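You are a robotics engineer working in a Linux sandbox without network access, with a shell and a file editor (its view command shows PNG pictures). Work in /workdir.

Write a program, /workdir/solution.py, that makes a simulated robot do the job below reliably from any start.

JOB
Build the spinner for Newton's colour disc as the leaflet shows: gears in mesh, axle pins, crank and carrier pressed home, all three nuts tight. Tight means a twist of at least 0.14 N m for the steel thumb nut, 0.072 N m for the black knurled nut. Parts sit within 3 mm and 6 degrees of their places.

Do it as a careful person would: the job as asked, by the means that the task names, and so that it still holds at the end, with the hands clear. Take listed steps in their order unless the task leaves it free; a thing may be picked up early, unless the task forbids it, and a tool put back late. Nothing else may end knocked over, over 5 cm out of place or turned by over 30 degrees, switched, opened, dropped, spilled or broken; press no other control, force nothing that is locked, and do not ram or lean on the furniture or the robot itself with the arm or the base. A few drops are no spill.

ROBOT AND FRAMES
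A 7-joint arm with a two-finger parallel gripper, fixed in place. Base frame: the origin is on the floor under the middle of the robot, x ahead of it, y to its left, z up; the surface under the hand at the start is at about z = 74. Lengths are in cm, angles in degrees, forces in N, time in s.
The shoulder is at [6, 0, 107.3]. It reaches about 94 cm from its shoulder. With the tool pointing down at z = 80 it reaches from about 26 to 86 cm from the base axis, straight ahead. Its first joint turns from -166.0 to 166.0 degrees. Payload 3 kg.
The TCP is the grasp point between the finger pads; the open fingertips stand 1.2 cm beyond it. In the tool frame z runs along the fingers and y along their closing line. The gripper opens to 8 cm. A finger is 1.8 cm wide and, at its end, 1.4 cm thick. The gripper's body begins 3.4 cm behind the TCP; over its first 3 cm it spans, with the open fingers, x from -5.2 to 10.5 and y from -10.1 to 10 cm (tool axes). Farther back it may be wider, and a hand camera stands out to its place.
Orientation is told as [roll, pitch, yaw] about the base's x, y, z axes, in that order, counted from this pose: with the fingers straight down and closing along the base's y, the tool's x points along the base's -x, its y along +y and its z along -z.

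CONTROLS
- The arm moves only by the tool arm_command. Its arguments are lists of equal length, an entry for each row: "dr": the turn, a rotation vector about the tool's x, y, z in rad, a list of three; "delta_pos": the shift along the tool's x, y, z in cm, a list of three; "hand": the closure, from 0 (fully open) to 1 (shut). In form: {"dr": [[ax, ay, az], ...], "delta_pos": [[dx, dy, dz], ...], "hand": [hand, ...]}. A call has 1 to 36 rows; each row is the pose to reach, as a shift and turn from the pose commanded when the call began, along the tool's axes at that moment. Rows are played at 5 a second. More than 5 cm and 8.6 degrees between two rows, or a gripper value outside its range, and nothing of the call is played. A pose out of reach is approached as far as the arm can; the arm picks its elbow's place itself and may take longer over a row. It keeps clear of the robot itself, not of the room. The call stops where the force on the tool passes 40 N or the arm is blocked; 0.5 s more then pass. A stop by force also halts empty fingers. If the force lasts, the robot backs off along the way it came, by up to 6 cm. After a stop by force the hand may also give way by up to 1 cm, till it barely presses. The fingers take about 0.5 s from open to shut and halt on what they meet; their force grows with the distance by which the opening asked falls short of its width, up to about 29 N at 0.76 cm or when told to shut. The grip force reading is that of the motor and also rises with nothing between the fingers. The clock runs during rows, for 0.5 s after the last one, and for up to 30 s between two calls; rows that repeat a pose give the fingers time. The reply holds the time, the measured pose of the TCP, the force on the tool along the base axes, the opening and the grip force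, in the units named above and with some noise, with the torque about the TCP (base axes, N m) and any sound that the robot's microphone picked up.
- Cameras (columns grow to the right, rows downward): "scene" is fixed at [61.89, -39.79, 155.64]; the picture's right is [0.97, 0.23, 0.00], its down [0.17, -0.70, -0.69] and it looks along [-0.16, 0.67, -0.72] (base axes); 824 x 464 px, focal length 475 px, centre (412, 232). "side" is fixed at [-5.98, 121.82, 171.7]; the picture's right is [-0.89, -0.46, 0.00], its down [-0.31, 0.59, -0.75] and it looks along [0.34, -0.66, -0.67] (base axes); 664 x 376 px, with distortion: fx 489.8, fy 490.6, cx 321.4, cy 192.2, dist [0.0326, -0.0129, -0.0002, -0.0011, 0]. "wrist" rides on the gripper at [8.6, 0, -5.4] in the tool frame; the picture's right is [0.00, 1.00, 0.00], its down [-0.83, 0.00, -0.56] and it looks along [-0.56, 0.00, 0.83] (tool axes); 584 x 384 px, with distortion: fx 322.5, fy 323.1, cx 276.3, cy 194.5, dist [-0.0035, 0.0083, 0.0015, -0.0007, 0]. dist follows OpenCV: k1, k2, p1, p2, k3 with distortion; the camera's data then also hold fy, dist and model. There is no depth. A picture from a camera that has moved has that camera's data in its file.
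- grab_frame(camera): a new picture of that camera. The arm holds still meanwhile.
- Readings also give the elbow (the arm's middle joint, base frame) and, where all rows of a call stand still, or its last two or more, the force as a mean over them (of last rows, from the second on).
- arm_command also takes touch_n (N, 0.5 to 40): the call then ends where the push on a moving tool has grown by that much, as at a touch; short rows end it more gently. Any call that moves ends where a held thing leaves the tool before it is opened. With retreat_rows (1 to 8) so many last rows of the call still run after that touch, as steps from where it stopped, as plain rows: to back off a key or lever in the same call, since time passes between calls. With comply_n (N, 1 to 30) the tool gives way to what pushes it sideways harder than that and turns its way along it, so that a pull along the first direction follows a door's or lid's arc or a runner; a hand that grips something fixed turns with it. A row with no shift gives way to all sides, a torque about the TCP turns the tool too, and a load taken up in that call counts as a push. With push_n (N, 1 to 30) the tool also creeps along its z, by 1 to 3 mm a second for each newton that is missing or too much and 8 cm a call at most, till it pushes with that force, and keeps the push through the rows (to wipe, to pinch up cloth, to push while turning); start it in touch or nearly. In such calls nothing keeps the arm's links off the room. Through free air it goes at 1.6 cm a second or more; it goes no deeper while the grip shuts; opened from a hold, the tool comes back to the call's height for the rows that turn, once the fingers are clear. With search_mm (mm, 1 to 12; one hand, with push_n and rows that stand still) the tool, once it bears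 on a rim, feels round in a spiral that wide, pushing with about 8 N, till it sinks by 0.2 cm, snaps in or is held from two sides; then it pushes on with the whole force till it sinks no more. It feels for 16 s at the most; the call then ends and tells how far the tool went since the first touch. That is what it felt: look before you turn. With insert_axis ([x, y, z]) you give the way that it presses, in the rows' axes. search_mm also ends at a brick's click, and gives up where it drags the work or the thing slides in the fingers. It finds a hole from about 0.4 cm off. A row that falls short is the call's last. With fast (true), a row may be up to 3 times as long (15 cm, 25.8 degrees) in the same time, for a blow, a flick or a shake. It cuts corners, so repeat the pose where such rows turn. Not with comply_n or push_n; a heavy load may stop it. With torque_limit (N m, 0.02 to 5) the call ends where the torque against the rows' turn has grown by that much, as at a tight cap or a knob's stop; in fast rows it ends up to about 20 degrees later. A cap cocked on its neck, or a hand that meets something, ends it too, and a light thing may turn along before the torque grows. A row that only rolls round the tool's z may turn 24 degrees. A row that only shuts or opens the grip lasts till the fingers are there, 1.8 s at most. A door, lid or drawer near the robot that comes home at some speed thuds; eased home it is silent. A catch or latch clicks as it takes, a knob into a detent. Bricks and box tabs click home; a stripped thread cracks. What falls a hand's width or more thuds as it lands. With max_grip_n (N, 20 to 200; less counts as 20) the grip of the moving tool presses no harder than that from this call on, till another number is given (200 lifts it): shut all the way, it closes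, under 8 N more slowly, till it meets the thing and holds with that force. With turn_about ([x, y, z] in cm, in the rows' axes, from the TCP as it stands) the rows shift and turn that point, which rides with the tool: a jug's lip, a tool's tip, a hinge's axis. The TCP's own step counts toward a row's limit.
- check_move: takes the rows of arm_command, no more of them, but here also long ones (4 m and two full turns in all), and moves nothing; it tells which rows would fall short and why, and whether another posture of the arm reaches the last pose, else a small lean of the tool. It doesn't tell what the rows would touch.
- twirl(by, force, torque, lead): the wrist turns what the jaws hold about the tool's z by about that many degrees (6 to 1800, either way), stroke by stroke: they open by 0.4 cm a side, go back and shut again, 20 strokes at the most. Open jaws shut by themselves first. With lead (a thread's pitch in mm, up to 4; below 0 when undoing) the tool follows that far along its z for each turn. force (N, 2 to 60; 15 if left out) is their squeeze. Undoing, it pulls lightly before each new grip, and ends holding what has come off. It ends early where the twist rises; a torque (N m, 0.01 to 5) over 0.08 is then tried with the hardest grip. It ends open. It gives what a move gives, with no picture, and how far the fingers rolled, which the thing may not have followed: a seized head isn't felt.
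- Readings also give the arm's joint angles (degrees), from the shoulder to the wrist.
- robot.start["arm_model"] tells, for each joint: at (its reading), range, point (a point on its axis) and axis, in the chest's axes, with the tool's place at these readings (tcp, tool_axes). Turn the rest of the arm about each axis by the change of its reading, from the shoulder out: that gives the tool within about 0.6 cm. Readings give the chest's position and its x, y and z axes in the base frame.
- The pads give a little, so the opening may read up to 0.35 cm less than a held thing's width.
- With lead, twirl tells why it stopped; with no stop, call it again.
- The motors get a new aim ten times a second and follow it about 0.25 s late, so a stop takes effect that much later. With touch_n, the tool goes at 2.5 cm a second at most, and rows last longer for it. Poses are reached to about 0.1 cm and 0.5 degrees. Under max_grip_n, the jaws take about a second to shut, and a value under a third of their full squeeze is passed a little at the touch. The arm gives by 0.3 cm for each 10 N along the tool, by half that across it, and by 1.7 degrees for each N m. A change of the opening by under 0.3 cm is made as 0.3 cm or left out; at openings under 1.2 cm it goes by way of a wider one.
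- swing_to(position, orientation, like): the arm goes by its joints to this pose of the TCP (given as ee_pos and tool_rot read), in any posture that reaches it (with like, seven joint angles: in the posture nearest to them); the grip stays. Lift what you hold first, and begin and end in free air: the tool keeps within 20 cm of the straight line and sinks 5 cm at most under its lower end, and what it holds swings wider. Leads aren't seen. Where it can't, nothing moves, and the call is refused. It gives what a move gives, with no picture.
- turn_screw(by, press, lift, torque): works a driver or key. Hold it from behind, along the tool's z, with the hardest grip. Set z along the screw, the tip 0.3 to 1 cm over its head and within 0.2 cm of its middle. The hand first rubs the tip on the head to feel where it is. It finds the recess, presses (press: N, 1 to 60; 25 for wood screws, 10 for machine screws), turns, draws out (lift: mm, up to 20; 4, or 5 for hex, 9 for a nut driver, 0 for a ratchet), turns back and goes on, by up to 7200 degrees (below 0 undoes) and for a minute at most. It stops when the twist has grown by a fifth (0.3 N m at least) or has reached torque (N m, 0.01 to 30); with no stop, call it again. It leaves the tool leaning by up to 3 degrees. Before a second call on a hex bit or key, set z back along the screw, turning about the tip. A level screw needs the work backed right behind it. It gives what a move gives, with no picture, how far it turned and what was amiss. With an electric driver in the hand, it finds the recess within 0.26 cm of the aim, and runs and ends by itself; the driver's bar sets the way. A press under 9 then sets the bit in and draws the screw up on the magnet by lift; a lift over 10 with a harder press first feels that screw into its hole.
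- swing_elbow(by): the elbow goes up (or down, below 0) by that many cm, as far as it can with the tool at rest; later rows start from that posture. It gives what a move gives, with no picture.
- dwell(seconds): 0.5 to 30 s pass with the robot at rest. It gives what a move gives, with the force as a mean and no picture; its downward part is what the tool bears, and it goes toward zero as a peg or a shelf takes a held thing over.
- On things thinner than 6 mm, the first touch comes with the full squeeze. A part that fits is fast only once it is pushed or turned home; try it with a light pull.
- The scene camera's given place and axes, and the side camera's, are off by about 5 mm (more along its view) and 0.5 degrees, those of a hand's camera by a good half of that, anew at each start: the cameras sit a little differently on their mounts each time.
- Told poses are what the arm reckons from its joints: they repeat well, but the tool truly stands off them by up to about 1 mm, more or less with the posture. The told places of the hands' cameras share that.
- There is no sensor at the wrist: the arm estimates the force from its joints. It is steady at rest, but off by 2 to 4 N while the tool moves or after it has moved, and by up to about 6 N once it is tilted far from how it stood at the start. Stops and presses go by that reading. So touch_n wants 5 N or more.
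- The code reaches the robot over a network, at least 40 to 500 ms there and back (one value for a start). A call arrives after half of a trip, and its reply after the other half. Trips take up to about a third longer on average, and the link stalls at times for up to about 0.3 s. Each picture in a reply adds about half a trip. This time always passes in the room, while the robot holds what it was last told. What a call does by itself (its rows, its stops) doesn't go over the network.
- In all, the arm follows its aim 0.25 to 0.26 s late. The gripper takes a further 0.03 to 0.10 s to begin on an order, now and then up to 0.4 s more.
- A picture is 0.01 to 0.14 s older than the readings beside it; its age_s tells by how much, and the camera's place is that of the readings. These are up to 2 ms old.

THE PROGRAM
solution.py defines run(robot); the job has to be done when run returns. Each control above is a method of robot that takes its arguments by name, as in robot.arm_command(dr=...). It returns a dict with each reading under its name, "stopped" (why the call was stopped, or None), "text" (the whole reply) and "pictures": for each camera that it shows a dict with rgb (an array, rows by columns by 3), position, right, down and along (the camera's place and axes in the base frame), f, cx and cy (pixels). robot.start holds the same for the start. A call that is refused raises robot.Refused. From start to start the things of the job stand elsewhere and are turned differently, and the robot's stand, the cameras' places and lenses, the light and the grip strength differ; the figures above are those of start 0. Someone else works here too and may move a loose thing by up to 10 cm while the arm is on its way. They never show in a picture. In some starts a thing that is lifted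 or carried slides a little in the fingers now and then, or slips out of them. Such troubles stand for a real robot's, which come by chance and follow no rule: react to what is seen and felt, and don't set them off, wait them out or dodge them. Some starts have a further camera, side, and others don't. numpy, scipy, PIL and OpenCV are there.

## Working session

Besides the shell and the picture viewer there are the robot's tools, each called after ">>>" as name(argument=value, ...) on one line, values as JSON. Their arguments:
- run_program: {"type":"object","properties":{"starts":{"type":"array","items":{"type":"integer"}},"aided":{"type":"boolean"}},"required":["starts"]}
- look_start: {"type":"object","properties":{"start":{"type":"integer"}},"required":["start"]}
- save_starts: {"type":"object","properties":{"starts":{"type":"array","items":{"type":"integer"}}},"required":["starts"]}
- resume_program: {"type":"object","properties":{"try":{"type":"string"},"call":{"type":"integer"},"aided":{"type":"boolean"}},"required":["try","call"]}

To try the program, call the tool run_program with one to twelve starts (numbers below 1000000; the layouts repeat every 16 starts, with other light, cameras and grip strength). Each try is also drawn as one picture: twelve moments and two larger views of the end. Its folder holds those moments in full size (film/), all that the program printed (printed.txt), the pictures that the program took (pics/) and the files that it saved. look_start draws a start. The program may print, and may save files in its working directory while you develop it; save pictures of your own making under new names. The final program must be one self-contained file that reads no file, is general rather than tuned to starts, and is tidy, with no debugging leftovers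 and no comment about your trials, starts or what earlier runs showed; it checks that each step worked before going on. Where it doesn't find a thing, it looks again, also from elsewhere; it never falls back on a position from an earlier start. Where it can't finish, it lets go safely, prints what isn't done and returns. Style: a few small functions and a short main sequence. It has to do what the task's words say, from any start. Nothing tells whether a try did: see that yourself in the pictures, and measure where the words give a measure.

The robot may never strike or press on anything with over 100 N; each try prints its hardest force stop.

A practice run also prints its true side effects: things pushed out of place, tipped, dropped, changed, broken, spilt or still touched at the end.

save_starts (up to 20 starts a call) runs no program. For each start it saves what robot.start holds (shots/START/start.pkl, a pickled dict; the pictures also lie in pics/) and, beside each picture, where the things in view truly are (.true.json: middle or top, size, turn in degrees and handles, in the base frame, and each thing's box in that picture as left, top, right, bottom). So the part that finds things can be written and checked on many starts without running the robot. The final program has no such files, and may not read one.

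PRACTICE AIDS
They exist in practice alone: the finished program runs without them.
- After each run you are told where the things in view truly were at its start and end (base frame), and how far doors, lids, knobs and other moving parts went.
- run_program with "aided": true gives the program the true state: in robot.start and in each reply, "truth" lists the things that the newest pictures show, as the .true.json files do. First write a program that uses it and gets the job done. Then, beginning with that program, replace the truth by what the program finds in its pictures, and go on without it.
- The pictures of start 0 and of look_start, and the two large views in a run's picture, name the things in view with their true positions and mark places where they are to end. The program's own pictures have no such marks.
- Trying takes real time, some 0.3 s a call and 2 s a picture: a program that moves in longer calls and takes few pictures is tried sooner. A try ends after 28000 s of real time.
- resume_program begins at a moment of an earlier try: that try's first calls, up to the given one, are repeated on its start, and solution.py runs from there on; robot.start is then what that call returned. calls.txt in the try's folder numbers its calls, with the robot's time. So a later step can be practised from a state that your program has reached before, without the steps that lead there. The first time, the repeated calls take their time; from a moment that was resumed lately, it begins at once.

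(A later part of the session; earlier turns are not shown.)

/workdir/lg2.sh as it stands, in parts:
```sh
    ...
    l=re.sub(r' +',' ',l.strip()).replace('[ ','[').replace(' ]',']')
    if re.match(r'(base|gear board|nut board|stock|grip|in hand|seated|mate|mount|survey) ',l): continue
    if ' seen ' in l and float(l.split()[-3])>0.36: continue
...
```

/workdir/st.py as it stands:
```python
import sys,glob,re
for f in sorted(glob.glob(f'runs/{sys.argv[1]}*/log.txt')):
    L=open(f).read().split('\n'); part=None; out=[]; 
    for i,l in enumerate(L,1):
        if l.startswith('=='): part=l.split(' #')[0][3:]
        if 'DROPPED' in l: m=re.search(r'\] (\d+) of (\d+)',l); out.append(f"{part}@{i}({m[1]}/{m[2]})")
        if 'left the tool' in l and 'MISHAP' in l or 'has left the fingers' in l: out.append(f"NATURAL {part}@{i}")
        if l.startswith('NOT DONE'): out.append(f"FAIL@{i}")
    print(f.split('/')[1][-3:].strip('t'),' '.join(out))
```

>>> run_program(starts=[80,81,82,83,84,85,86,87,88,91,92,95], aided=true)

```text
start 80: the program ran to its end; ended at 2306 s after 895 calls; force stops 0; side effects: none; picture: runs/025_start80/film.png
truly, at the start (base frame, cm): spinner base middle [54.6, 34.7, 78.6], turned 38.0 degrees; pillar middle [66.0, 16.7, 78.5], turned -148.0 degrees; flanged bush middle [72.4, 6.6, 76.9], turned -148.0 degrees; pillar middle [69.2, 11.6, 78.5], turned -148.0 degrees; flanged bush middle [75.6, 1.5, 76.9], turned -148.0 degrees; orange spacer middle [24.5, 51.1, 76.7], turned -137.0 degrees; crank spindle middle [22.5, 64.3, 79.1], turned -47.0 degrees; disc spindle middle [26.9, 42.4, 78.7], turned -32.0 degrees; blue double gear middle [34.0, 51.9, 77.9], turned -47.0 degrees; yellow double gear middle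 [29.0, 58.8, 77.9], turned -47.0 degrees; bridge bar middle [36.7, 65.9, 77.5], turned -47.0 degrees; colour disc middle [83.0, 10.4, 77.8], turned -148.0 degrees; axle pin middle [16.3, 59.9, 78.0], turned -137.0 degrees; steel thumb nut middle [60.5, 13.2, 76.9], turned -148.0 degrees; axle pin middle [20.4, 55.5, 78.0], turned -137.0 degrees; steel thumb nut middle [63.7, 8.1, 76.9], turned -148.0 degrees
truly, at the end (base frame, cm): spinner base middle [54.6, 34.7, 78.6], turned 39.0 degrees; pillar middle [63.2, 41.6, 79.0], turned -119.0 degrees; pillar middle [46.1, 27.8, 79.0], turned -150.0 degrees; flanged bush middle [49.9, 30.9, 82.0], turned 94.0 degrees; orange spacer middle [53.1, 33.4, 78.4], turned -160.0 degrees; crank spindle middle [49.9, 30.9, 79.6], turned -62.0 degrees; disc spindle middle [59.3, 38.5, 79.6], turned 119.0 degrees; blue double gear middle [56.1, 36.0, 78.8], turned -61.0 degrees; yellow double gear middle [53.0, 33.4, 79.8], turned 149.0 degrees; bridge bar middle [54.6, 34.7, 81.6], turned -141.0 degrees; colour disc middle [59.3, 38.6, 85.7], turned 10.0 degrees; axle pin middle [53.0, 33.4, 78.5], turned -157.0 degrees; steel thumb nut middle [63.2, 41.6, 82.6], turned -158.0 degrees; axle pin middle [56.2, 36.0, 78.5], turned -168.0 degrees; steel thumb nut middle [46.0, 27.8, 82.6], turned -158.0 degrees; red crank middle [47.1, 28.7, 84.5], turned 33.0 degrees
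Not sure: the crank is on its seat, but was not felt to be fast.

start 81: the program ran to its end; ended at 863 s after 445 calls; force stops 0; side effects: none; picture: runs/025_start81/film.png
truly, at the start (base frame, cm): spinner base middle [56.6, 41.0, 78.6], turned -121.0 degrees; pillar middle [67.8, 24.1, 78.5], turned -123.0 degrees; flanged bush middle [77.8, 17.5, 76.9], turned -123.0 degrees; pillar middle [72.8, 20.8, 78.5], turned -123.0 degrees; flanged bush middle [82.9, 14.2, 76.9], turned -123.0 degrees; orange spacer middle [26.1, 54.4, 76.7], turned -131.0 degrees; crank spindle middle [22.8, 67.3, 79.1], turned -41.0 degrees; disc spindle middle [30.9, 50.1, 79.1], turned -41.0 degrees; blue double gear middle [35.5, 56.1, 77.9], turned -41.0 degrees; yellow double gear middle [29.8, 62.5, 77.9], turned -41.0 degrees; bridge bar middle [36.7, 70.3, 77.5], turned -41.0 degrees; colour disc middle [86.0, 25.4, 77.8], turned -123.0 degrees; axle pin middle [17.1, 62.4, 78.0], turned -131.0 degrees; steel thumb nut middle [64.2, 18.7, 76.9], turned -123.0 degrees; axle pin middle [21.6, 58.4, 78.0], turned -131.0 degrees; steel thumb nut middle [69.3, 15.4, 76.9], turned -123.0 degrees
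truly, at the end (base frame, cm): spinner base middle [56.6, 41.0, 78.6], turned -121.0 degrees; pillar middle [51.0, 31.6, 79.0], turned -106.0 degrees; flanged bush middle [22.1, 63.3, 77.1], turned -126.0 degrees; pillar middle [62.3, 50.4, 79.0], turned -154.0 degrees; flanged bush middle [82.9, 14.2, 76.9], turned -123.0 degrees; crank spindle middle [59.7, 46.2, 79.6], turned -107.0 degrees; disc spindle middle [53.5, 35.8, 79.6], turned -38.0 degrees; blue double gear middle [55.6, 39.3, 78.8], turned -104.0 degrees; yellow double gear middle [57.7, 42.8, 79.8], turned -91.0 degrees; bridge bar middle [56.6, 41.0, 81.6], turned -121.0 degrees; colour disc middle [86.0, 25.4, 77.8], turned -123.0 degrees; axle pin middle [57.7, 42.8, 78.5], turned -136.0 degrees; steel thumb nut middle [64.2, 18.7, 76.9], turned -123.0 degrees; axle pin middle [55.6, 39.3, 78.5], turned -169.0 degrees; steel thumb nut middle [69.3, 15.4, 76.9], turned -123.0 degrees; red crank middle [72.6, 29.9, 78.4], turned -33.0 degrees
Not done: the part does not enter. Still to fit: bush, bush, thumb nut, thumb nut, crank, carrier, colour disc, black nut

start 82: the program ran to its end; ended at 2171 s after 891 calls; force stops 1, the hardest at 57 N; side effects: none; picture: runs/025_start82/film.png
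truly, at the start (base frame, cm): spinner base middle [53.8, 58.3, 78.6], turned 60.0 degrees; pillar middle [60.6, 35.5, 78.5], turned -146.0 degrees; flanged bush middle [67.3, 25.6, 76.9], turned -146.0 degrees; pillar middle [64.0, 30.6, 78.5], turned -146.0 degrees; flanged bush middle [70.7, 20.6, 76.9], turned -146.0 degrees; orange spacer middle [16.5, 66.8, 76.7], turned -139.0 degrees; crank spindle middle [14.8, 80.0, 79.1], turned -49.0 degrees; disc spindle middle [12.0, 65.1, 78.7], turned -13.0 degrees; blue double gear middle [26.1, 67.3, 77.9], turned -49.0 degrees; yellow double gear middle [21.2, 74.3, 77.9], turned -49.0 degrees; bridge bar middle [29.1, 81.2, 77.5], turned -49.0 degrees; colour disc middle [77.8, 29.7, 77.8], turned -146.0 degrees; axle pin middle [8.6, 75.8, 78.0], turned -139.0 degrees; steel thumb nut middle [55.2, 31.9, 76.9], turned -146.0 degrees; axle pin middle [12.5, 71.3, 78.0], turned -139.0 degrees; steel thumb nut middle [58.6, 26.9, 76.9], turned -146.0 degrees
truly, at the end (base frame, cm): spinner base middle [48.6, 51.2, 78.6], turned 57.0 degrees; pillar middle [54.7, 60.4, 79.0], turned -124.0 degrees; flanged bush middle [51.9, 56.3, 82.0], turned -146.0 degrees; pillar middle [42.5, 42.0, 79.0], turned -153.0 degrees; flanged bush middle [45.3, 46.0, 82.0], turned -146.0 degrees; orange spacer middle [47.5, 49.5, 78.4], turned -165.0 degrees; crank spindle middle [45.3, 46.1, 79.7], turned -43.0 degrees; disc spindle middle [52.0, 56.2, 79.6], turned -129.0 degrees; blue double gear middle [49.7, 52.9, 78.9], turned 95.0 degrees; yellow double gear middle [47.5, 49.5, 79.9], turned -126.0 degrees; bridge bar middle [48.6, 51.2, 81.6], turned -123.0 degrees; colour disc middle [52.0, 56.3, 85.7], turned 116.0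 degrees; axle pin middle [47.5, 49.5, 78.5], turned 146.0 degrees; steel thumb nut middle [54.7, 60.4, 82.6], turned 128.0 degrees; axle pin middle [49.7, 52.9, 78.5], turned -169.0 degrees; steel thumb nut middle [42.6, 42.0, 82.6], turned -133.0 degrees

start 83: the program ran to its end; ended at 2185 s after 935 calls; force stops 0; side effects: none; picture: runs/025_start83/film.png
truly, at the start (base frame, cm): spinner base middle [46.3, 43.3, 78.6], turned 64.0 degrees; pillar middle [55.8, 20.0, 78.5], turned -131.0 degrees; flanged bush middle [64.9, 12.1, 76.9], turned -131.0 degrees; pillar middle [60.3, 16.1, 78.5], turned -131.0 degrees; flanged bush middle [69.4, 8.2, 76.9], turned -131.0 degrees; orange spacer middle [16.4, 54.3, 76.7], turned -146.0 degrees; crank spindle middle [16.6, 67.6, 79.1], turned -56.0 degrees; disc spindle middle [20.0, 48.9, 79.1], turned -56.0 degrees; blue double gear middle [26.0, 53.5, 77.9], turned -56.0 degrees; yellow double gear middle [22.1, 61.1, 77.9], turned -56.0 degrees; bridge bar middle [30.8, 66.9, 77.5], turned -56.0 degrees; colour disc middle [74.0, 18.7, 77.8], turned -131.0 degrees; axle pin middle [9.8, 64.3, 78.0], turned -146.0 degrees; steel thumb nut middle [51.5, 15.1, 76.9], turned -131.0 degrees; axle pin middle [13.1, 59.3, 78.0], turned -146.0 degrees; steel thumb nut middle [56.1, 11.2, 76.9], turned -131.0 degrees
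truly, at the end (base frame, cm): spinner base middle [46.2, 43.3, 78.6], turned 64.0 degrees; pillar middle [51.0, 53.2, 79.0], turned -19.0 degrees; flanged bush middle [49.0, 48.7, 82.1], turned -138.0 degrees; pillar middle [41.5, 33.4, 79.0], turned -109.0 degrees; flanged bush middle [43.6, 37.8, 82.0], turned -118.0 degrees; orange spacer middle [45.4, 41.5, 78.4], turned 177.0 degrees; crank spindle middle [43.6, 37.8, 79.7], turned 65.0 degrees; disc spindle middle [48.9, 48.7, 79.7], turned -142.0 degrees; blue double gear middle [47.2, 45.1, 78.9], turned -89.0 degrees; yellow double gear middle [45.3, 41.5, 79.9], turned -170.0 degrees; bridge bar middle [46.2, 43.2, 81.6], turned -116.0 degrees; colour disc middle [49.0, 48.8, 85.7], turned -171.0 degrees; axle pin middle [45.3, 41.5, 78.5], turned 150.0 degrees; steel thumb nut middle [51.0, 53.1, 82.6], turned -131.0 degrees; axle pin middle [47.2, 45.1, 78.5], turned -164.0 degrees; steel thumb nut middle [41.4, 33.4, 82.6], turned -131.0 degrees

start 84: the program ran to its end; ended at 3231 s after 1278 calls; force stops 0; side effects: none; picture: runs/025_start84/film.png
truly, at the start (base frame, cm): spinner base middle [50.7, 39.6, 78.6], turned 27.0 degrees; pillar middle [64.6, 21.9, 78.5], turned -146.0 degrees; flanged bush middle [71.3, 11.9, 76.9], turned -146.0 degrees; pillar middle [67.9, 16.9, 78.5], turned -146.0 degrees; flanged bush middle [74.6, 6.9, 76.9], turned -146.0 degrees; orange spacer middle [15.1, 54.0, 76.7], turned -140.0 degrees; crank spindle middle [13.9, 67.2, 79.1], turned -50.0 degrees; disc spindle middle [19.3, 48.9, 79.1], turned -50.0 degrees; blue double gear middle [24.7, 54.1, 77.9], turned -50.0 degrees; yellow double gear middle [20.1, 61.3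, 77.9], turned -50.0 degrees; bridge bar middle [28.2, 68.0, 77.5], turned -50.0 degrees; colour disc middle [81.8, 15.9, 77.8], turned -146.0 degrees; axle pin middle [7.5, 63.2, 78.0], turned -140.0 degrees; steel thumb nut middle [59.2, 18.3, 76.9], turned -146.0 degrees; axle pin middle [11.3, 58.6, 78.0], turned -140.0 degrees; steel thumb nut middle [62.5, 13.3, 76.9], turned -146.0 degrees
truly, at the end (base frame, cm): spinner base middle [50.7, 39.7, 78.6], turned 27.0 degrees; pillar middle [60.5, 44.8, 79.0], turned 140.0 degrees; flanged bush middle [56.1, 42.5, 82.1], turned -151.0 degrees; pillar middle [41.0, 34.6, 79.0], turned -160.0 degrees; flanged bush middle [45.3, 36.9, 82.0], turned -176.0 degrees; orange spacer middle [48.9, 38.7, 78.4], turned 174.0 degrees; crank spindle middle [45.3, 36.9, 79.6], turned -125.0 degrees; disc spindle middle [56.1, 42.5, 79.6], turned -95.0 degrees; blue double gear middle [52.5, 40.6, 78.9], turned 28.0 degrees; yellow double gear middle [48.9, 38.8, 79.8], turned -155.0 degrees; bridge bar middle [50.7, 39.7, 81.6], turned -153.0 degrees; colour disc middle [81.9, 15.9, 77.8], turned -147.0 degrees; axle pin middle [48.9, 38.7, 78.5], turned 122.0 degrees; steel thumb nut middle [60.5, 44.7, 82.6], turned 106.0 degrees; axle pin middle [52.5, 40.6, 78.5], turned -168.0 degrees; steel thumb nut middle [11.8, 62.1, 76.9], turned -32.0 degrees
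Not done: dev limit. Still to fit: thumb nut, crank, carrier, colour disc, black nut

start 85: the program ran to its end; ended at 1472 s after 714 calls; force stops 0; side effects: none; picture: runs/025_start85/film.png
truly, at the start (base frame, cm): spinner base middle [47.3, 53.9, 78.6], turned -58.0 degrees; pillar middle [58.0, 29.1, 78.5], turned -144.0 degrees; flanged bush middle [65.1, 19.4, 76.9], turned -144.0 degrees; pillar middle [61.5, 24.2, 78.5], turned -144.0 degrees; flanged bush middle [68.6, 14.5, 76.9], turned -144.0 degrees; orange spacer middle [20.1, 65.9, 76.7], turned -126.0 degrees; crank spindle middle [15.6, 78.4, 79.1], turned -36.0 degrees; disc spindle middle [25.4, 62.1, 79.1], turned -36.0 degrees; blue double gear middle [29.4, 68.5, 77.9], turned -36.0 degrees; yellow double gear middle [23.1, 74.2, 77.9], turned -36.0 degrees; bridge bar middle [29.2, 82.8, 77.5], turned -36.0 degrees; colour disc middle [75.4, 23.8, 77.8], turned -144.0 degrees; axle pin middle [10.4, 72.9, 78.0], turned -126.0 degrees; steel thumb nut middle [52.8, 25.3, 76.9], turned -144.0 degrees; axle pin middle [15.3, 69.4, 78.0], turned -126.0 degrees; steel thumb nut middle [56.3, 20.4, 76.9], turned -144.0 degrees
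truly, at the end (base frame, cm): spinner base middle [47.3, 53.9, 78.6], turned -59.0 degrees; pillar middle [53.0, 44.6, 79.0], turned -116.0 degrees; flanged bush middle [50.4, 48.7, 82.0], turned -81.0 degrees; pillar middle [41.6, 63.3, 79.0], turned -96.0 degrees; flanged bush middle [44.1, 59.1, 82.1], turned -57.0 degrees; crank spindle middle [44.1, 59.1, 79.7], turned -48.0 degrees; disc spindle middle [50.4, 48.7, 79.6], turned -95.0 degrees; blue double gear middle [48.4, 52.2, 78.9], turned -20.0 degrees; yellow double gear middle [46.2, 55.6, 79.9], turned -32.0 degrees; bridge bar middle [47.3, 53.9, 81.6], turned -59.0 degrees; colour disc middle [50.4, 48.7, 85.7], turned 165.0 degrees; axle pin middle [46.2, 55.6, 78.5], turned -104.0 degrees; steel thumb nut middle [53.0, 44.5, 82.6], turned -158.0 degrees; axle pin middle [48.4, 52.2, 78.5], turned -170.0 degrees; steel thumb nut middle [41.5, 63.3, 82.6], turned -73.0 degrees; red crank middle [43.2, 60.6, 85.2], turned -59.0 degrees

start 86: the program ran to its end; ended at 5442 s after 1059 calls; force stops 0; side effects: none; picture: runs/025_start86/film.png
truly, at the start (base frame, cm): spinner base middle [43.7, 50.6, 78.6], turned 128.0 degrees; pillar middle [54.1, 26.8, 78.5], turned -132.0 degrees; flanged bush middle [63.0, 18.7, 76.9], turned -132.0 degrees; pillar middle [58.6, 22.7, 78.5], turned -132.0 degrees; flanged bush middle [67.4, 14.6, 76.9], turned -132.0 degrees; orange spacer middle [8.5, 59.6, 76.7], turned -123.0 degrees; crank spindle middle [3.5, 71.9, 79.1], turned -33.0 degrees; disc spindle middle [14.0, 56.1, 79.1], turned -33.0 degrees; blue double gear middle [17.7, 62.6, 77.9], turned -33.0 degrees; yellow double gear middle [11.1, 68.1, 77.9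], turned -33.0 degrees; bridge bar middle [16.9, 76.9, 77.5], turned -33.0 degrees; colour disc middle [72.3, 25.1, 77.8], turned -132.0 degrees; axle pin middle [-1.5, 66.2, 78.0], turned -123.0 degrees; steel thumb nut middle [49.8, 22.0, 76.9], turned -132.0 degrees; axle pin middle [3.5, 62.9, 78.0], turned -123.0 degrees; steel thumb nut middle [54.2, 17.9, 76.9], turned -132.0 degrees
truly, at the end (base frame, cm): spinner base middle [43.6, 50.5, 78.6], turned 129.0 degrees; pillar middle [36.8, 59.2, 79.0], turned -89.0 degrees; flanged bush middle [39.9, 55.3, 82.0], turned -56.0 degrees; pillar middle [50.5, 41.9, 79.0], turned -89.0 degrees; flanged bush middle [47.4, 45.9, 82.0], turned -50.0 degrees; crank spindle middle [47.4, 45.8, 79.6], turned -63.0 degrees; disc spindle middle [39.9, 55.3, 79.6], turned -64.0 degrees; blue double gear middle [42.4, 52.1, 78.8], turned -174.0 degrees; yellow double gear middle [44.9, 49.0, 79.8], turned -25.0 degrees; bridge bar middle [43.6, 50.6, 81.6], turned -52.0 degrees; colour disc middle [72.3, 25.1, 77.8], turned -132.0 degrees; axle pin middle [44.9, 49.0, 78.5], turned 155.0 degrees; steel thumb nut middle [36.8, 59.2, 82.6], turned -64.0 degrees; axle pin middle [42.4, 52.1, 78.5], turned -160.0 degrees; steel thumb nut middle [50.5, 41.9, 82.6], turned -77.0 degrees; red crank middle [49.1, 42.7, 84.1], turned 143.0 degrees
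Not done: dev limit. Still to fit: crank, carrier, colour disc, black nut

start 87: the program ran to its end; ended at 1513 s after 678 calls; force stops 0; side effects: none; picture: runs/025_start87/film.png
truly, at the start (base frame, cm): spinner base middle [41.9, 38.6, 78.6], turned 18.0 degrees; pillar middle [59.0, 18.6, 78.5], turned -120.0 degrees; flanged bush middle [69.4, 12.7, 76.9], turned -120.0 degrees; pillar middle [64.2, 15.7, 78.5], turned -120.0 degrees; flanged bush middle [74.7, 9.7, 76.9], turned -120.0 degrees; orange spacer middle [14.5, 55.7, 76.7], turned -138.0 degrees; crank spindle middle [12.6, 68.9, 79.1], turned -48.0 degrees; disc spindle middle [18.9, 50.9, 79.1], turned -48.0 degrees; blue double gear middle [24.1, 56.3, 77.9], turned -48.0 degrees; yellow double gear middle [19.1, 63.2, 77.9], turned -48.0 degrees; bridge bar middle [26.9, 70.3, 77.5], turned -48.0 degrees; colour disc middle [77.1, 21.0, 77.8], turned -120.0 degrees; axle pin middle [6.4, 64.5, 78.0], turned -138.0 degrees; steel thumb nut middle [55.8, 13.0, 76.9], turned -120.0 degrees; axle pin middle [10.5, 60.1, 78.0], turned -138.0 degrees; steel thumb nut middle [61.0, 10.0, 76.9], turned -120.0 degrees
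truly, at the end (base frame, cm): spinner base middle [41.8, 38.6, 78.6], turned 18.0 degrees; pillar middle [52.3, 42.0, 79.0], turned -118.0 degrees; flanged bush middle [47.6, 40.4, 82.0], turned 176.0 degrees; pillar middle [31.4, 35.3, 79.0], turned -148.0 degrees; flanged bush middle [36.0, 36.8, 82.0], turned -169.0 degrees; orange spacer middle [39.9, 38.0, 78.4], turned 166.0 degrees; crank spindle middle [36.0, 36.7, 79.7], turned -139.0 degrees; disc spindle middle [47.6, 40.4, 79.6], turned -151.0 degrees; blue double gear middle [43.8, 39.3, 78.9], turned 62.0 degrees; yellow double gear middle [40.0, 37.9, 79.9], turned -164.0 degrees; bridge bar middle [41.8, 38.6, 81.6], turned -162.0 degrees; colour disc middle [47.7, 40.4, 85.7], turned -173.0 degrees; axle pin middle [39.9, 37.9, 78.5], turned 104.0 degrees; steel thumb nut middle [52.3, 42.0, 82.6], turned -39.0 degrees; axle pin middle [43.8, 39.2, 78.5], turned -172.0 degrees; steel thumb nut middle [31.4, 35.2, 82.6], turned 179.0 degrees

start 88: the program ran to its end; ended at 2590 s after 1058 calls; force stops 2, the hardest at 44 N; side effects: none; picture: runs/025_start88/film.png
truly, at the start (base frame, cm): spinner base middle [60.3, 55.2, 78.6], turned -132.0 degrees; pillar middle [72.1, 27.7, 78.5], turned -119.0 degrees; flanged bush middle [82.5, 21.8, 76.9], turned -119.0 degrees; pillar middle [77.3, 24.8, 78.5], turned -119.0 degrees; flanged bush middle [87.8, 18.9, 76.9], turned -119.0 degrees; orange spacer middle [30.8, 64.4, 76.7], turned -130.0 degrees; crank spindle middle [27.3, 77.2, 79.1], turned -40.0 degrees; disc spindle middle [32.7, 57.3, 78.7], turned 89.0 degrees; blue double gear middle [40.2, 66.2, 77.9], turned -40.0 degrees; yellow double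 gear middle [34.4, 72.5, 77.9], turned -40.0 degrees; bridge bar middle [41.2, 80.5, 77.5], turned -40.0 degrees; colour disc middle [90.1, 30.2, 77.8], turned -119.0 degrees; axle pin middle [21.7, 72.1, 78.0], turned -130.0 degrees; steel thumb nut middle [68.9, 22.1, 76.9], turned -119.0 degrees; axle pin middle [26.2, 68.2, 78.0], turned -130.0 degrees; steel thumb nut middle [74.1, 19.1, 76.9], turned -119.0 degrees
truly, at the end (base frame, cm): spinner base middle [52.7, 47.3, 78.6], turned -133.0 degrees; pillar middle [45.2, 39.3, 79.0], turned -89.0 degrees; flanged bush middle [48.5, 42.9, 82.0], turned 160.0 degrees; pillar middle [60.3, 55.3, 79.0], turned -145.0 degrees; flanged bush middle [56.9, 51.7, 82.1], turned -119.0 degrees; orange spacer middle [54.0, 48.8, 78.4], turned 165.0 degrees; crank spindle middle [56.9, 51.7, 79.7], turned 63.0 degrees; disc spindle middle [48.5, 42.9, 79.6], turned 101.0 degrees; blue double gear middle [51.3, 45.8, 78.9], turned -80.0 degrees; yellow double gear middle [54.0, 48.8, 79.9], turned -115.0 degrees; bridge bar middle [52.7, 47.3, 81.6], turned -133.0 degrees; colour disc middle [48.5, 42.8, 85.7], turned 169.0 degrees; axle pin middle [54.1, 48.8, 78.5], turned -79.0 degrees; steel thumb nut middle [45.1, 39.3, 82.6], turned -150.0 degrees; axle pin middle [51.3, 45.8, 78.5], turned -178.0 degrees; steel thumb nut middle [60.3, 55.3, 82.6], turned 168.0 degrees

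start 91: the program ran to its end; ended at 548 s after 159 calls; force stops 0; side effects: none; picture: runs/025_start91/film.png
truly, at the start (base frame, cm): spinner base middle [62.1, 37.1, 78.6], turned -148.0 degrees; pillar middle [61.3, 12.4, 78.5], turned -132.0 degrees; flanged bush middle [70.2, 4.3, 76.9], turned -132.0 degrees; pillar middle [65.8, 8.3, 78.5], turned -132.0 degrees; flanged bush middle [74.7, 0.3, 76.9], turned -132.0 degrees; orange spacer middle [19.6, 50.9, 76.7], turned -127.0 degrees; crank spindle middle [15.3, 63.5, 79.1], turned -37.0 degrees; disc spindle middle [44.6, 51.8, 75.2], turned -168.0 degrees; blue double gear middle [28.9, 53.3, 77.9], turned -37.0 degrees; yellow double gear middle [22.7, 59.2, 77.9], turned -37.0 degrees; bridge bar middle [29.0, 67.6, 77.5], turned -37.0 degrees; colour disc middle [79.5, 10.8, 77.8], turned -132.0 degrees; axle pin middle [10.0, 58.1, 78.0], turned -127.0 degrees; steel thumb nut middle [57.0, 7.6, 76.9], turned -132.0 degrees; axle pin middle [14.8, 54.5, 78.0], turned -127.0 degrees; steel thumb nut middle [61.4, 3.5, 76.9], turned -132.0 degrees
truly, at the end (base frame, cm): spinner base middle [62.1, 37.1, 78.6], turned -148.0 degrees; pillar middle [61.3, 12.4, 78.5], turned -132.0 degrees; flanged bush middle [70.2, 4.3, 76.9], turned -132.0 degrees; pillar middle [65.8, 8.3, 78.5], turned -132.0 degrees; flanged bush middle [74.7, 0.3, 76.9], turned -132.0 degrees; orange spacer middle [19.6, 50.9, 76.7], turned -127.0 degrees; crank spindle middle [15.3, 63.5, 79.1], turned -37.0 degrees; disc spindle middle [64.8, 37.9, 77.9], turned 111.0 degrees; blue double gear middle [28.9, 53.3, 77.9], turned -37.0 degrees; yellow double gear middle [22.7, 59.2,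 77.9], turned -37.0 degrees; bridge bar middle [29.0, 67.6, 77.5], turned -37.0 degrees; colour disc middle [79.5, 10.8, 77.8], turned -132.0 degrees; axle pin middle [10.0, 58.1, 78.0], turned -127.0 degrees; steel thumb nut middle [57.0, 7.6, 76.9], turned -132.0 degrees; axle pin middle [14.8, 54.5, 78.0], turned -127.0 degrees; steel thumb nut middle [61.4, 3.5, 76.9], turned -132.0 degrees
Not done: dev limit. Still to fit: axle pin, axle pin, disc spindle, spacer, blue gear, yellow gear, crank spindle, pillar, pillar, bridge, bush, bush, thumb nut, thumb nut, crank, carrier, colour disc, black nut

start 92: the program ran to its end; ended at 1152 s after 545 calls; force stops 0; side effects: none; picture: runs/025_start92/film.png
truly, at the start (base frame, cm): spinner base middle [58.9, 47.7, 78.6], turned 76.0 degrees; pillar middle [69.7, 26.8, 78.5], turned -142.0 degrees; flanged bush middle [77.0, 17.3, 76.9], turned -142.0 degrees; pillar middle [73.3, 22.1, 78.5], turned -142.0 degrees; flanged bush middle [80.7, 12.6, 76.9], turned -142.0 degrees; orange spacer middle [27.7, 61.5, 76.7], turned -149.0 degrees; crank spindle middle [28.3, 74.8, 79.1], turned -59.0 degrees; disc spindle middle [10.2, 66.0, 75.2], turned -54.0 degrees; blue double gear middle [37.2, 60.3, 77.9], turned -59.0 degrees; yellow double gear middle [33.6, 68.1, 77.9], turned -59.0 degrees; bridge bar middle [42.6, 73.5, 77.5], turned -59.0 degrees; colour disc middle [87.3, 22.0, 77.8], turned -142.0 degrees; axle pin middle [21.4, 71.8, 78.0], turned -149.0 degrees; steel thumb nut middle [64.5, 22.9, 76.9], turned -142.0 degrees; axle pin middle [24.5, 66.6, 78.0], turned -149.0 degrees; steel thumb nut middle [68.2, 18.1, 76.9], turned -142.0 degrees
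truly, at the end (base frame, cm): spinner base middle [57.4, 45.4, 78.6], turned 71.0 degrees; pillar middle [61.0, 55.8, 79.0], turned -116.0 degrees; flanged bush middle [77.0, 17.3, 76.9], turned -142.0 degrees; pillar middle [53.9, 34.9, 79.0], turned -35.0 degrees; flanged bush middle [80.7, 12.6, 76.9], turned -142.0 degrees; crank spindle middle [55.5, 39.6, 79.6], turned -110.0 degrees; disc spindle middle [59.4, 51.1, 79.6], turned -150.0 degrees; blue double gear middle [58.1, 47.3, 78.9], turned 37.0 degrees; yellow double gear middle [56.8, 43.5, 79.9], turned -107.0 degrees; bridge bar middle [50.5, 50.7, 74.3], turned -108.0 degrees; colour disc middle [87.3, 22.0, 77.8], turned -142.0 degrees; axle pin middle [56.8, 43.5, 78.5], turned 150.0 degrees; steel thumb nut middle [64.5, 22.9, 76.9], turned -142.0 degrees; axle pin middle [58.1, 47.3, 78.5], turned -174.0 degrees; steel thumb nut middle [68.2, 18.1, 76.9], turned -142.0 degrees; red crank middle [76.1, 30.7, 78.4], turned -52.0 degrees
Not done: dev limit. Still to fit: bridge, bush, bush, thumb nut, thumb nut, crank, carrier, colour disc, black nut

start 95: the program ran to its end; ended at 3824 s after 1494 calls; force stops 0; side effects: none; picture: runs/025_start95/film.png
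truly, at the start (base frame, cm): spinner base middle [55.2, 45.5, 78.6], turned -97.0 degrees; pillar middle [63.3, 17.8, 78.5], turned -123.0 degrees; flanged bush middle [73.4, 11.3, 76.9], turned -123.0 degrees; pillar middle [68.4, 14.5, 78.5], turned -123.0 degrees; flanged bush middle [78.4, 8.0, 76.9], turned -123.0 degrees; orange spacer middle [25.1, 61.0, 76.7], turned -142.0 degrees; crank spindle middle [24.2, 74.2, 79.1], turned -52.0 degrees; disc spindle middle [21.0, 45.2, 75.0], turned -59.0 degrees; blue double gear middle [34.7, 60.9, 77.9], turned -52.0 degrees; yellow double gear middle [30.2, 68.2, 77.9], turned -52.0 degrees; bridge bar middle [38.5, 74.7, 77.5], turned -52.0 degrees; colour disc middle [81.5, 19.1, 77.8], turned -123.0 degrees; axle pin middle [17.7, 70.4, 78.0], turned -142.0 degrees; steel thumb nut middle [59.8, 12.4, 76.9], turned -123.0 degrees; axle pin middle [21.4, 65.7, 78.0], turned -142.0 degrees; steel thumb nut middle [64.8, 9.1, 76.9], turned -123.0 degrees
truly, at the end (base frame, cm): spinner base middle [55.0, 45.5, 78.6], turned -97.0 degrees; pillar middle [53.7, 34.6, 79.0], turned -131.0 degrees; flanged bush middle [54.3, 39.6, 82.1], turned 161.0 degrees; pillar middle [56.4, 56.4, 79.0], turned -137.0 degrees; flanged bush middle [55.8, 51.6, 82.0], turned 151.0 degrees; orange spacer middle [55.2, 47.5, 78.4], turned -87.0 degrees; crank spindle middle [55.8, 51.5, 79.6], turned -73.0 degrees; disc spindle middle [54.3, 39.5, 79.7], turned 172.0 degrees; blue double gear middle [54.8, 43.5, 78.9], turned 4.0 degrees; yellow double gear middle [55.2, 47.5, 79.9], turned -124.0 degrees; bridge bar middle [55.0, 45.5, 81.6], turned -97.0 degrees; colour disc middle [54.3, 39.6, 85.7], turned -19.0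 degrees; axle pin middle [55.2, 47.5, 78.5], turned -131.0 degrees; steel thumb nut middle [53.7, 34.6, 82.6], turned -101.0 degrees; axle pin middle [54.8, 43.5, 78.5], turned 167.0 degrees; steel thumb nut middle [56.4, 56.4, 82.6], turned -111.0 degrees
```

```bash
cd /workdir && cp -r src src_v7; python3 st.py 025; sh lg2.sh 025_start91 1 200 | cut -c1-170
```

```text
80 pillar@122(1/13) bush@163(4/16) bush@189(9/18) thumb nut@245(0/14) crank@286(12/15) black nut@384(0/18)
81 pillar@118(2/15) bush@153(8/15) FAIL@219
82 NATURAL yellow gear@98 NATURAL crank spindle@141 NATURAL crank spindle@174 bush@256(0/17)
83 pillar@102(1/16) bush@168(7/19) bush@295(0/18) carrier@358(1/13) black nut@389(16/21)
84 pillar@113(3/12) bush@225(3/19) thumb nut@251(4/13) thumb nut@280(6/15) FAIL@706
85 axle pin@31(2/18) bridge@145(1/15) thumb nut@190(5/10) carrier@244(1/12) black nut@274(0/17)
86 thumb nut@188(6/13) crank@214(1/4) FAIL@668
87 bush@144(5/17) thumb nut@181(4/14) thumb nut@210(0/18) carrier@247(0/11)
88 axle pin@57(3/19) disc spindle@136(9/12) crank spindle@211(6/18) pillar@263(8/16) bush@307(10/16) thumb nut@368(2/19)
91 FAIL@133
92 axle pin@65(0/22) disc spindle@86(0/15) spacer@105(4/16) yellow gear@140(4/17) pillar@185(5/12) bridge@232(10/14) FAIL@285
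95 axle pin@83(15/19) axle pin@125(11/21) disc spindle@165(13/15) spacer@266(2/16) pillar@322(5/10) pillar@346(7/20) bridge@375(2/15) bush@411(9/16) bush@438(18/22) thumb nut@514(6/22) crank@539(4/15) carrier@599(0/11) colour disc@620(13/16) black nut@650(0/18)
16 disc spindle seen [0.01 0.33 0.12] 0.03 yaw 45
18 disc spindle seen [0.2 0.25 -9.51] 0.02 yaw -45
20 at home? 0.02
  (6 leads; last 100 74.0 [44.94 51.13 300.] 0.71)
27 examine [44.91 51.22 303.] | 0: +0.00 0.12 | 100: +0.00 0.64 TRUE [44.6, 51.8, 75.2] tilt 100
28 way up -inf -109.77 True
29 lift merit 24 cost 0 turn 0
30 scoop [0.05 -0.03 0.48] 0.67 of 0.8 yaw 70 lean 0 #58 t=158.3
31 carry 13 [80 80 80 80 80 80 80 80 80 80 80 80 81]
32 lay [63.81 38.07 78.03] -179.96 0.67 merit 56 margin 2.7
33 lower [0.06 -0.03 1.48] [-0.5 0.1 1.1] #61 t=167.3 touch
37 examine [64.28 37.61 208.5] | 0: +0.45 0.25 | 100: +2.70 0.74 | 62: +1.80 0.32 | 80: +2.70 0.42 | 120: +1.80 0.33 TRUE [64.8, 37.9, 77.9] tilt 100
38 way up 21.75 175.68 True
39 scoop [-3.08 -1.64 5.37] 2.83 of 0.8 yaw 176 lean 45 #73 t=221.6 touch
40 MISHAP the fingers missed their hold [59.03 34.79 83.69] 2.83 #73 t=221.6 touch
  (1 leads; last 100 76.45 [64.44 37.68 210.] 0.77)
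57 examine [64.27 37.64 208.5] | 0: +0.45 0.24 | 100: +2.70 0.75 | 62: +1.35 0.31 | 80: +2.70 0.43 | 120: +0.90 0.37 TRUE [64.8, 37.9, 77.9] tilt 100
58 way up 21.62 175.65 True
59 scoop [-3.01 -1.66 5.3] 2.83 of 0.8 yaw 175 lean 45 #92 t=297.2 touch
60 MISHAP the fingers missed their hold [59.1 34.81 83.62] 2.83 #92 t=297.2 touch
  (1 leads; last 100 76.45 [64.44 37.53 210.] 0.76)
77 examine [64.27 37.66 207.] | 0: +0.00 0.25 | 100: +2.70 0.75 | 62: +0.00 0.32 | 80: +2.70 0.45 | 120: +0.90 0.39 TRUE [64.8, 37.9, 77.9] tilt 100
78 way up 21.75 174.14 True
79 scoop [-3.12 -1.62 5.36] 2.85 of 0.8 yaw 174 lean 45 #111 t=372.7 touch
80 MISHAP the fingers missed their hold [58.96 34.92 83.68] 2.85 #111 t=372.7 touch
  (1 leads; last 100 76.45 [64.44 37.53 210.] 0.74)
97 examine [64.27 37.59 208.5] | 0: +0.00 0.25 | 100: +2.70 0.76 | 62: +0.00 0.31 | 80: +2.70 0.45 | 120: +0.90 0.37 TRUE [64.8, 37.9, 77.9] tilt 100
98 way up 21.78 175.68 True
99 scoop [-3.04 -1.74 5.42] 2.76 of 0.8 yaw 176 lean 45 #130 t=449.4 touch
100 MISHAP the fingers missed their hold [59.07 34.68 83.74] 2.76 #130 t=449.4 touch
  (1 leads; last 100 76.45 [64.44 37.68 210.] 0.76)
117 examine [64.27 37.64 208.5] | 0: +0.00 0.25 | 100: +2.70 0.77 | 62: +1.80 0.32 | 80: +2.70 0.46 | 120: +0.90 0.39 TRUE [64.8, 37.9, 77.9] tilt 100
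118 way up 21.67 175.65 True
119 scoop [-3.14 -1.74 5.45] 2.81 of 0.8 yaw 175 lean 45 #149 t=526.4 touch
120 MISHAP the fingers missed their hold [58.97 34.73 83.77] 2.81 #149 t=526.4 touch
133 NOT DONE dev limit
134 END [] #159 t=547.4
```

```bash
cd /workdir && sed -i 's/(base|gear board|nut board|stock|grip|in hand|seated|mate|mount|survey) /(base|gear board|nut board|stock|grip|mate|mount|survey|carry) /; s/    if . seen . in l/    l=re.sub(r"\\| (\\d+): \\+\\d\\.\\d\\d (-?0\\.[01]\\d|0\\.2[0-4]) ","",l)\n&/' lg2.sh; sh lg2.sh 025_start80 284 350 | cut -c1-150; echo ----; sh lg2.sh 025_start81 150 220 | cut -c1-150
```

```text
286 DROPPED at [51.69 29.88 91.] 12 of 15 #536 t=1496.2
288 == crank #540 t=1502.3
  (1 leads; last 21 74.0 [57.56 24.74 210.] 0.6)
293 examine [57.9 24.84 226.5] | 0: +0.00 0.42 | 21: +0.00 0.46 | 90: +0.00 0.45 TRUE
294 way up -inf -159.07 True
295 lift merit 21 cost 20 turn 30
296 scoop [0.03 -0.02 0.05] 1.95 of 1.8 yaw 51 lean -20 #555 t=1582.1
298 lay [22.56 61.48 78.38] -179.66 1.95 merit 67 margin 4.9
299 lower [0.11 0.18 1.51] [0.2 0.8 0.3] #558 t=1593.7 touch
303 examine [19.84 59.16 168.] | 0: +2.20 0.40 | 21: +1.80 0.46 | 90: +2.20 0.46 TRUE
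304 way up 23.24 91.17 True
305 scoop [0.02 0.03 0.83] 1.21 of 1.6 yaw 91 lean 45 #578 t=1662.4
307 set down False [22.45 62.29 79.78] yaw -30 lean -40 1.21 [24.21]
312 examine [25.51 60.85 132.] | 0: +2.20 0.52 | 21: +2.20 0.79 | 146: +1.35 0.28 TRUE
313 way up 23.96 59.79 True
314 lift merit 24 cost 0 turn 0
315 scoop [-0.08 -0.02 -0.03] 1.76 of 1.8 yaw 60 lean 0 #600 t=1742.3
317 lay [22.39 62.13 78.3] -179.94 1.76 merit 66 margin 4.9
318 lower [-0.03 -0. 1.51] [-1.1 -0.1 1.] #603 t=1752.6 touch
322 examine [22.28 61.96 255.] | 0: +2.20 0.40 | 21: +2.20 0.63 TRUE
323 way up 23.31 179.73 True
324 scoop [-0.01 -0.04 0.06] 1.72 of 1.8 yaw 180 lean 21 #622 t=1822.6
326 set down True [73.61 18.3 78.17] yaw 107 lean 0 1.72 [22.05]
327 lower [0.07 -0.01 0.88] [-0.4 0.9 0.4] #629 t=1838.7 touch
332 in hand [-0. 0.03] rise 0.06 turn -0.66 score 0.31 open 1.76
334 lower [-0.02 0.08 0.58] [1.1 0.2 0.] #648 t=1871.5 touch
335 press 15 [0.11 0.12 0.61] [-3.1 -0.4 15.5] #649 t=1873.8
336 press 25 [0.02 0.06 0.24] [-7.2 -3.7 25.] #650 t=1876.1
337 press 30 [0.01 0.05 0.23] [-4.7 -1.4 29.9] #651 t=1878.4
338 press 30 [0.02 0.1 -0.09] [-3. 0.2 25.8] #652 t=1880.7
339 press 30 [-0.02 0.11 -0.14] [-2.2 0.4 29.4] #653 t=1883.0
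340 press 30 [-0.03 0.08 -0.16] [-2.1 0. 29.7] #654 t=1885.2
342 seated [0. -0.02] rise -0.53 score 0.53
343 MISHAP the crank is not home [49.42 30.71 93.4] 7.96 #659 t=1891.8
344 == crank #662 t=1897.5
346 crank [0.11 -0.21 32.] 0.22
348 lower [-0.02 -0.03 -0.53] [-2.1 -0.4 -0.4] #669 t=1915.0
349 press 15 [0.12 0.08 -0.57] [-2.5 -2.7 16.1] #670 t=1917.3
350 press 25 [0.18 0.04 -0.7] [-4.8 -1.7 23.6] #671 t=1919.6
----
153 DROPPED at [62.75 28.75 81.89] 8 of 15 #278 t=477.0
155 == bush #282 t=481.9
  (1 leads; last 54 74.0 [59.87 30.09 225.] 0.67)
160 examine [60.29 30.51 0.] | 0: +0.00 0.65 | 90: +0.00 0.27 | 54: +0.00 0.41 | 180: +0.00 0.70 TRUE [60.4, 30.4, 74.7] tilt 180 [82.9, 14.2, 76.9] t
161 way up -106.16 120.0 True
162 lift merit 22 cost 0 turn -30
163 scoop [0. 0.05 0.49] 1.86 of 2.0 yaw 121 lean 0 #298 t=531.1
165 lay [22.59 63.31 77.54] 140.03 1.86 merit 65 margin 5.0
166 lower [-0.06 -0.03 1.44] [-1.4 0.7 0.2] #301 t=542.1 touch
170 examine [22.26 63.22 0.] | 0: +1.80 0.67 | 90: +1.35 0.29 | 54: +1.35 0.48 | 180: +2.20 0.64 TRUE [22.4, 63.3, 76.9] tilt 180 [82.9, 14.2, 76.9] t
171 way up 22.77 120.0 True
172 scoop [0.02 0. 0.02] 1.86 of 2.0 yaw 120 lean 45 #320 t=584.0
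174 set down False [22.55 63.42 77.8] yaw -30 lean -45 1.86 [-7.71]
179 examine [23.13 64.34 0.] | 0: +2.20 0.46 | 90: +2.20 0.43 | 54: +1.35 0.45 | 180: +2.20 0.35 TRUE [23.1, 64.2, 77.1] tilt 90 [82.9, 14.2, 76.9] ti
181 MISS 1.33 #342 t=643.1
182 MISHAP the fingers missed their hold [23.39 64.4 78.08] 1.33 #342 t=643.1
183 == bush #345 t=647.0
185 MISS 1.33 #354 t=660.8
186 MISHAP the fingers missed their hold [23.72 64.53 78.14] 1.33 #354 t=660.8
187 == bush #357 t=664.3
189 MISS 1.33 #366 t=677.0
190 MISHAP the fingers missed their hold [24.06 64.71 78.11] 1.33 #366 t=677.0
191 == bush #369 t=680.7
193 MISS 1.33 #374 t=690.1
194 MISHAP the fingers missed their hold [24.42 64.66 78.1] 1.33 #374 t=690.1
195 == bush #377 t=693.8
197 MISS 1.33 #382 t=704.3
198 MISHAP the fingers missed their hold [24.48 64.52 78.08] 1.33 #382 t=704.3
199 == bush #385 t=708.2
203 in hand [-0. 0.19] rise -0.09 turn 0.00 score 0.24 open 1.9
205 lower [0.08 0.05 2.85] [-2. -0.4 0.1] #401 t=737.6 touch
206 search [-2.1 -1.3 7.2] #402 t=755.0 went: [0.2, 0.19, 0.0]
207 lower [0.01 0.08 2.83] [-2.3 0.5 -1.2] #408 t=761.6 touch
208 search [0.9 -0.1 7.6] #409 t=778.9 went: [-0.39, -0.33, 0.02]
209 MISHAP the part does not enter [53.58 35.72 86.57] 1.9 #412 t=782.1
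210 == bush #413 t=784.5
212 in hand [-0. 0.19] rise -0.19 turn 0.00 score 0.23 open 1.9
214 lower [0.12 0.08 2.63] [-0.6 0.2 0.6] #422 t=795.8 touch
215 search [-2.1 -0.6 8.3] #423 t=813.1 went: [0.19, 0.21, 0.01]
216 lower [0.08 0.05 2.65] [-2.2 0.6 1.1] #429 t=819.8 touch
217 search [-1.4 0.2 9.4] #430 t=837.1 went: [0.44, -0.32, -0.01]
218 MISHAP the part does not enter [53.63 35.8 86.6] 1.9 #435 t=842.2
219 NOT DONE the part does not enter
```

```bash
cd /workdir && sh lg2.sh 025_start84 278 710 | grep -v "leads;" | cut -c1-170 | head -50; echo ----; sh lg2.sh 025_start86 212 670 | grep -v "leads;" | cut -c1-150 | head -30; echo ----; sh lg2.sh 025_start92 230 290 | cut -c1-150
```

```text
280 DROPPED at [52.59 23.02 80.54] 6 of 15 #509 t=1180.7
282 == thumb nut #513 t=1184.6
287 examine [53.79 21.55 126.] | 0: +0.00 0.30 | 90: +0.00 0.40 TRUE [60.5, 44.7, 82.6] tilt 0 [53.9, 21.3, 75.0] tilt 90
292 examine [53.71 21.4 133.5] | 0: +0.00 0.27 | 90: +0.00 0.37 TRUE [60.5, 44.7, 82.6] tilt 0 [53.9, 21.3, 75.0] tilt 90
----
214 DROPPED at [47.9 45.19 91.] 1 of 4 #394 t=972.3
216 == crank #398 t=977.3
----
232 DROPPED at [54.64 49.36 88.] 10 of 14 #457 t=875.1
234 == bridge #461 t=879.3
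  (1 leads; last 0 74.0 [50.4 50.73 75.] 0.63)
239 examine [50.51 50.64 72.] | 0: +0.00 1.22 TRUE [50.5, 50.7, 74.3] tilt 0
240 way up -55.21 23.31 True
241 lift merit -48 cost 0 turn 0
242 scoop [0.17 -0.08 2.89] 4.8 of 2.8 yaw 23 lean 0 #472 t=925.9 touch
243 MISHAP the fingers missed their hold [50.68 50.56 78.24] 4.8 #472 t=925.9 touch
244 == bridge #475 t=929.2
  (1 leads; last 0 74.0 [50.4 50.73 75.] 0.63)
249 examine [50.51 50.64 72.] | 0: +0.00 1.21 TRUE [50.5, 50.7, 74.3] tilt 0
250 way up -67.21 23.31 True
251 lift merit -60 cost 0 turn 0
252 scoop [0.11 -0.16 2.97] 4.8 of 2.8 yaw 23 lean 0 #486 t=976.6 touch
253 MISHAP the fingers missed their hold [50.62 50.48 78.32] 4.8 #486 t=976.6 touch
254 == bridge #489 t=979.9
  (1 leads; last 0 74.0 [50.4 50.73 75.] 0.63)
259 examine [50.54 50.62 72.] | 0: +0.00 1.20 TRUE [50.5, 50.7, 74.3] tilt 0
260 way up -79.21 23.34 True
261 lift merit -72 cost 0 turn 0
262 scoop [0.15 -0.09 2.93] 4.8 of 2.8 yaw 23 lean 0 #500 t=1026.7 touch
263 MISHAP the fingers missed their hold [50.69 50.53 78.28] 4.8 #500 t=1026.7 touch
264 == bridge #503 t=1029.8
  (1 leads; last 0 74.0 [50.4 50.73 75.] 0.64)
269 examine [50.51 50.64 72.] | 0: +0.00 1.21 TRUE [50.5, 50.7, 74.3] tilt 0
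270 way up -91.21 23.31 True
271 lift merit -84 cost 0 turn 0
272 scoop [0.12 -0.12 2.97] 4.8 of 2.8 yaw 23 lean 0 #514 t=1076.0 touch
273 MISHAP the fingers missed their hold [50.63 50.52 78.32] 4.8 #514 t=1076.0 touch
274 == bridge #517 t=1079.3
  (1 leads; last 0 74.0 [50.4 50.73 75.] 0.65)
279 examine [50.51 50.64 72.] | 0: +0.00 1.21 TRUE [50.5, 50.7, 74.3] tilt 0
280 way up -103.21 23.31 True
281 lift merit -96 cost 0 turn 0
282 scoop [0.19 -0.18 2.95] 4.8 of 2.8 yaw 23 lean 0 #528 t=1125.9 touch
283 MISHAP the fingers missed their hold [50.7 50.46 78.3] 4.8 #528 t=1125.9 touch
284 == bridge #532 t=1130.0
285 NOT DONE dev limit
287 slid gear board [2. 4.46] [1.95 4.42 -0.01] [-3.2 -1.7 -0.8] 2.33 #538 t=1141.1
288 SEEK gear board [35.19 69.09 302.14] [-0.04 -0.01 -1.25] [1.0, 1.0]
289 END [] #545 t=1151.9Traceback (most recent call last):
  File "<stdin>", line 13, in <module>
ValueError: max() iterable argument is empty
Traceback (most recent call last):
  File "<stdin>", line 13, in <module>
ValueError: max() iterable argument is empty
```

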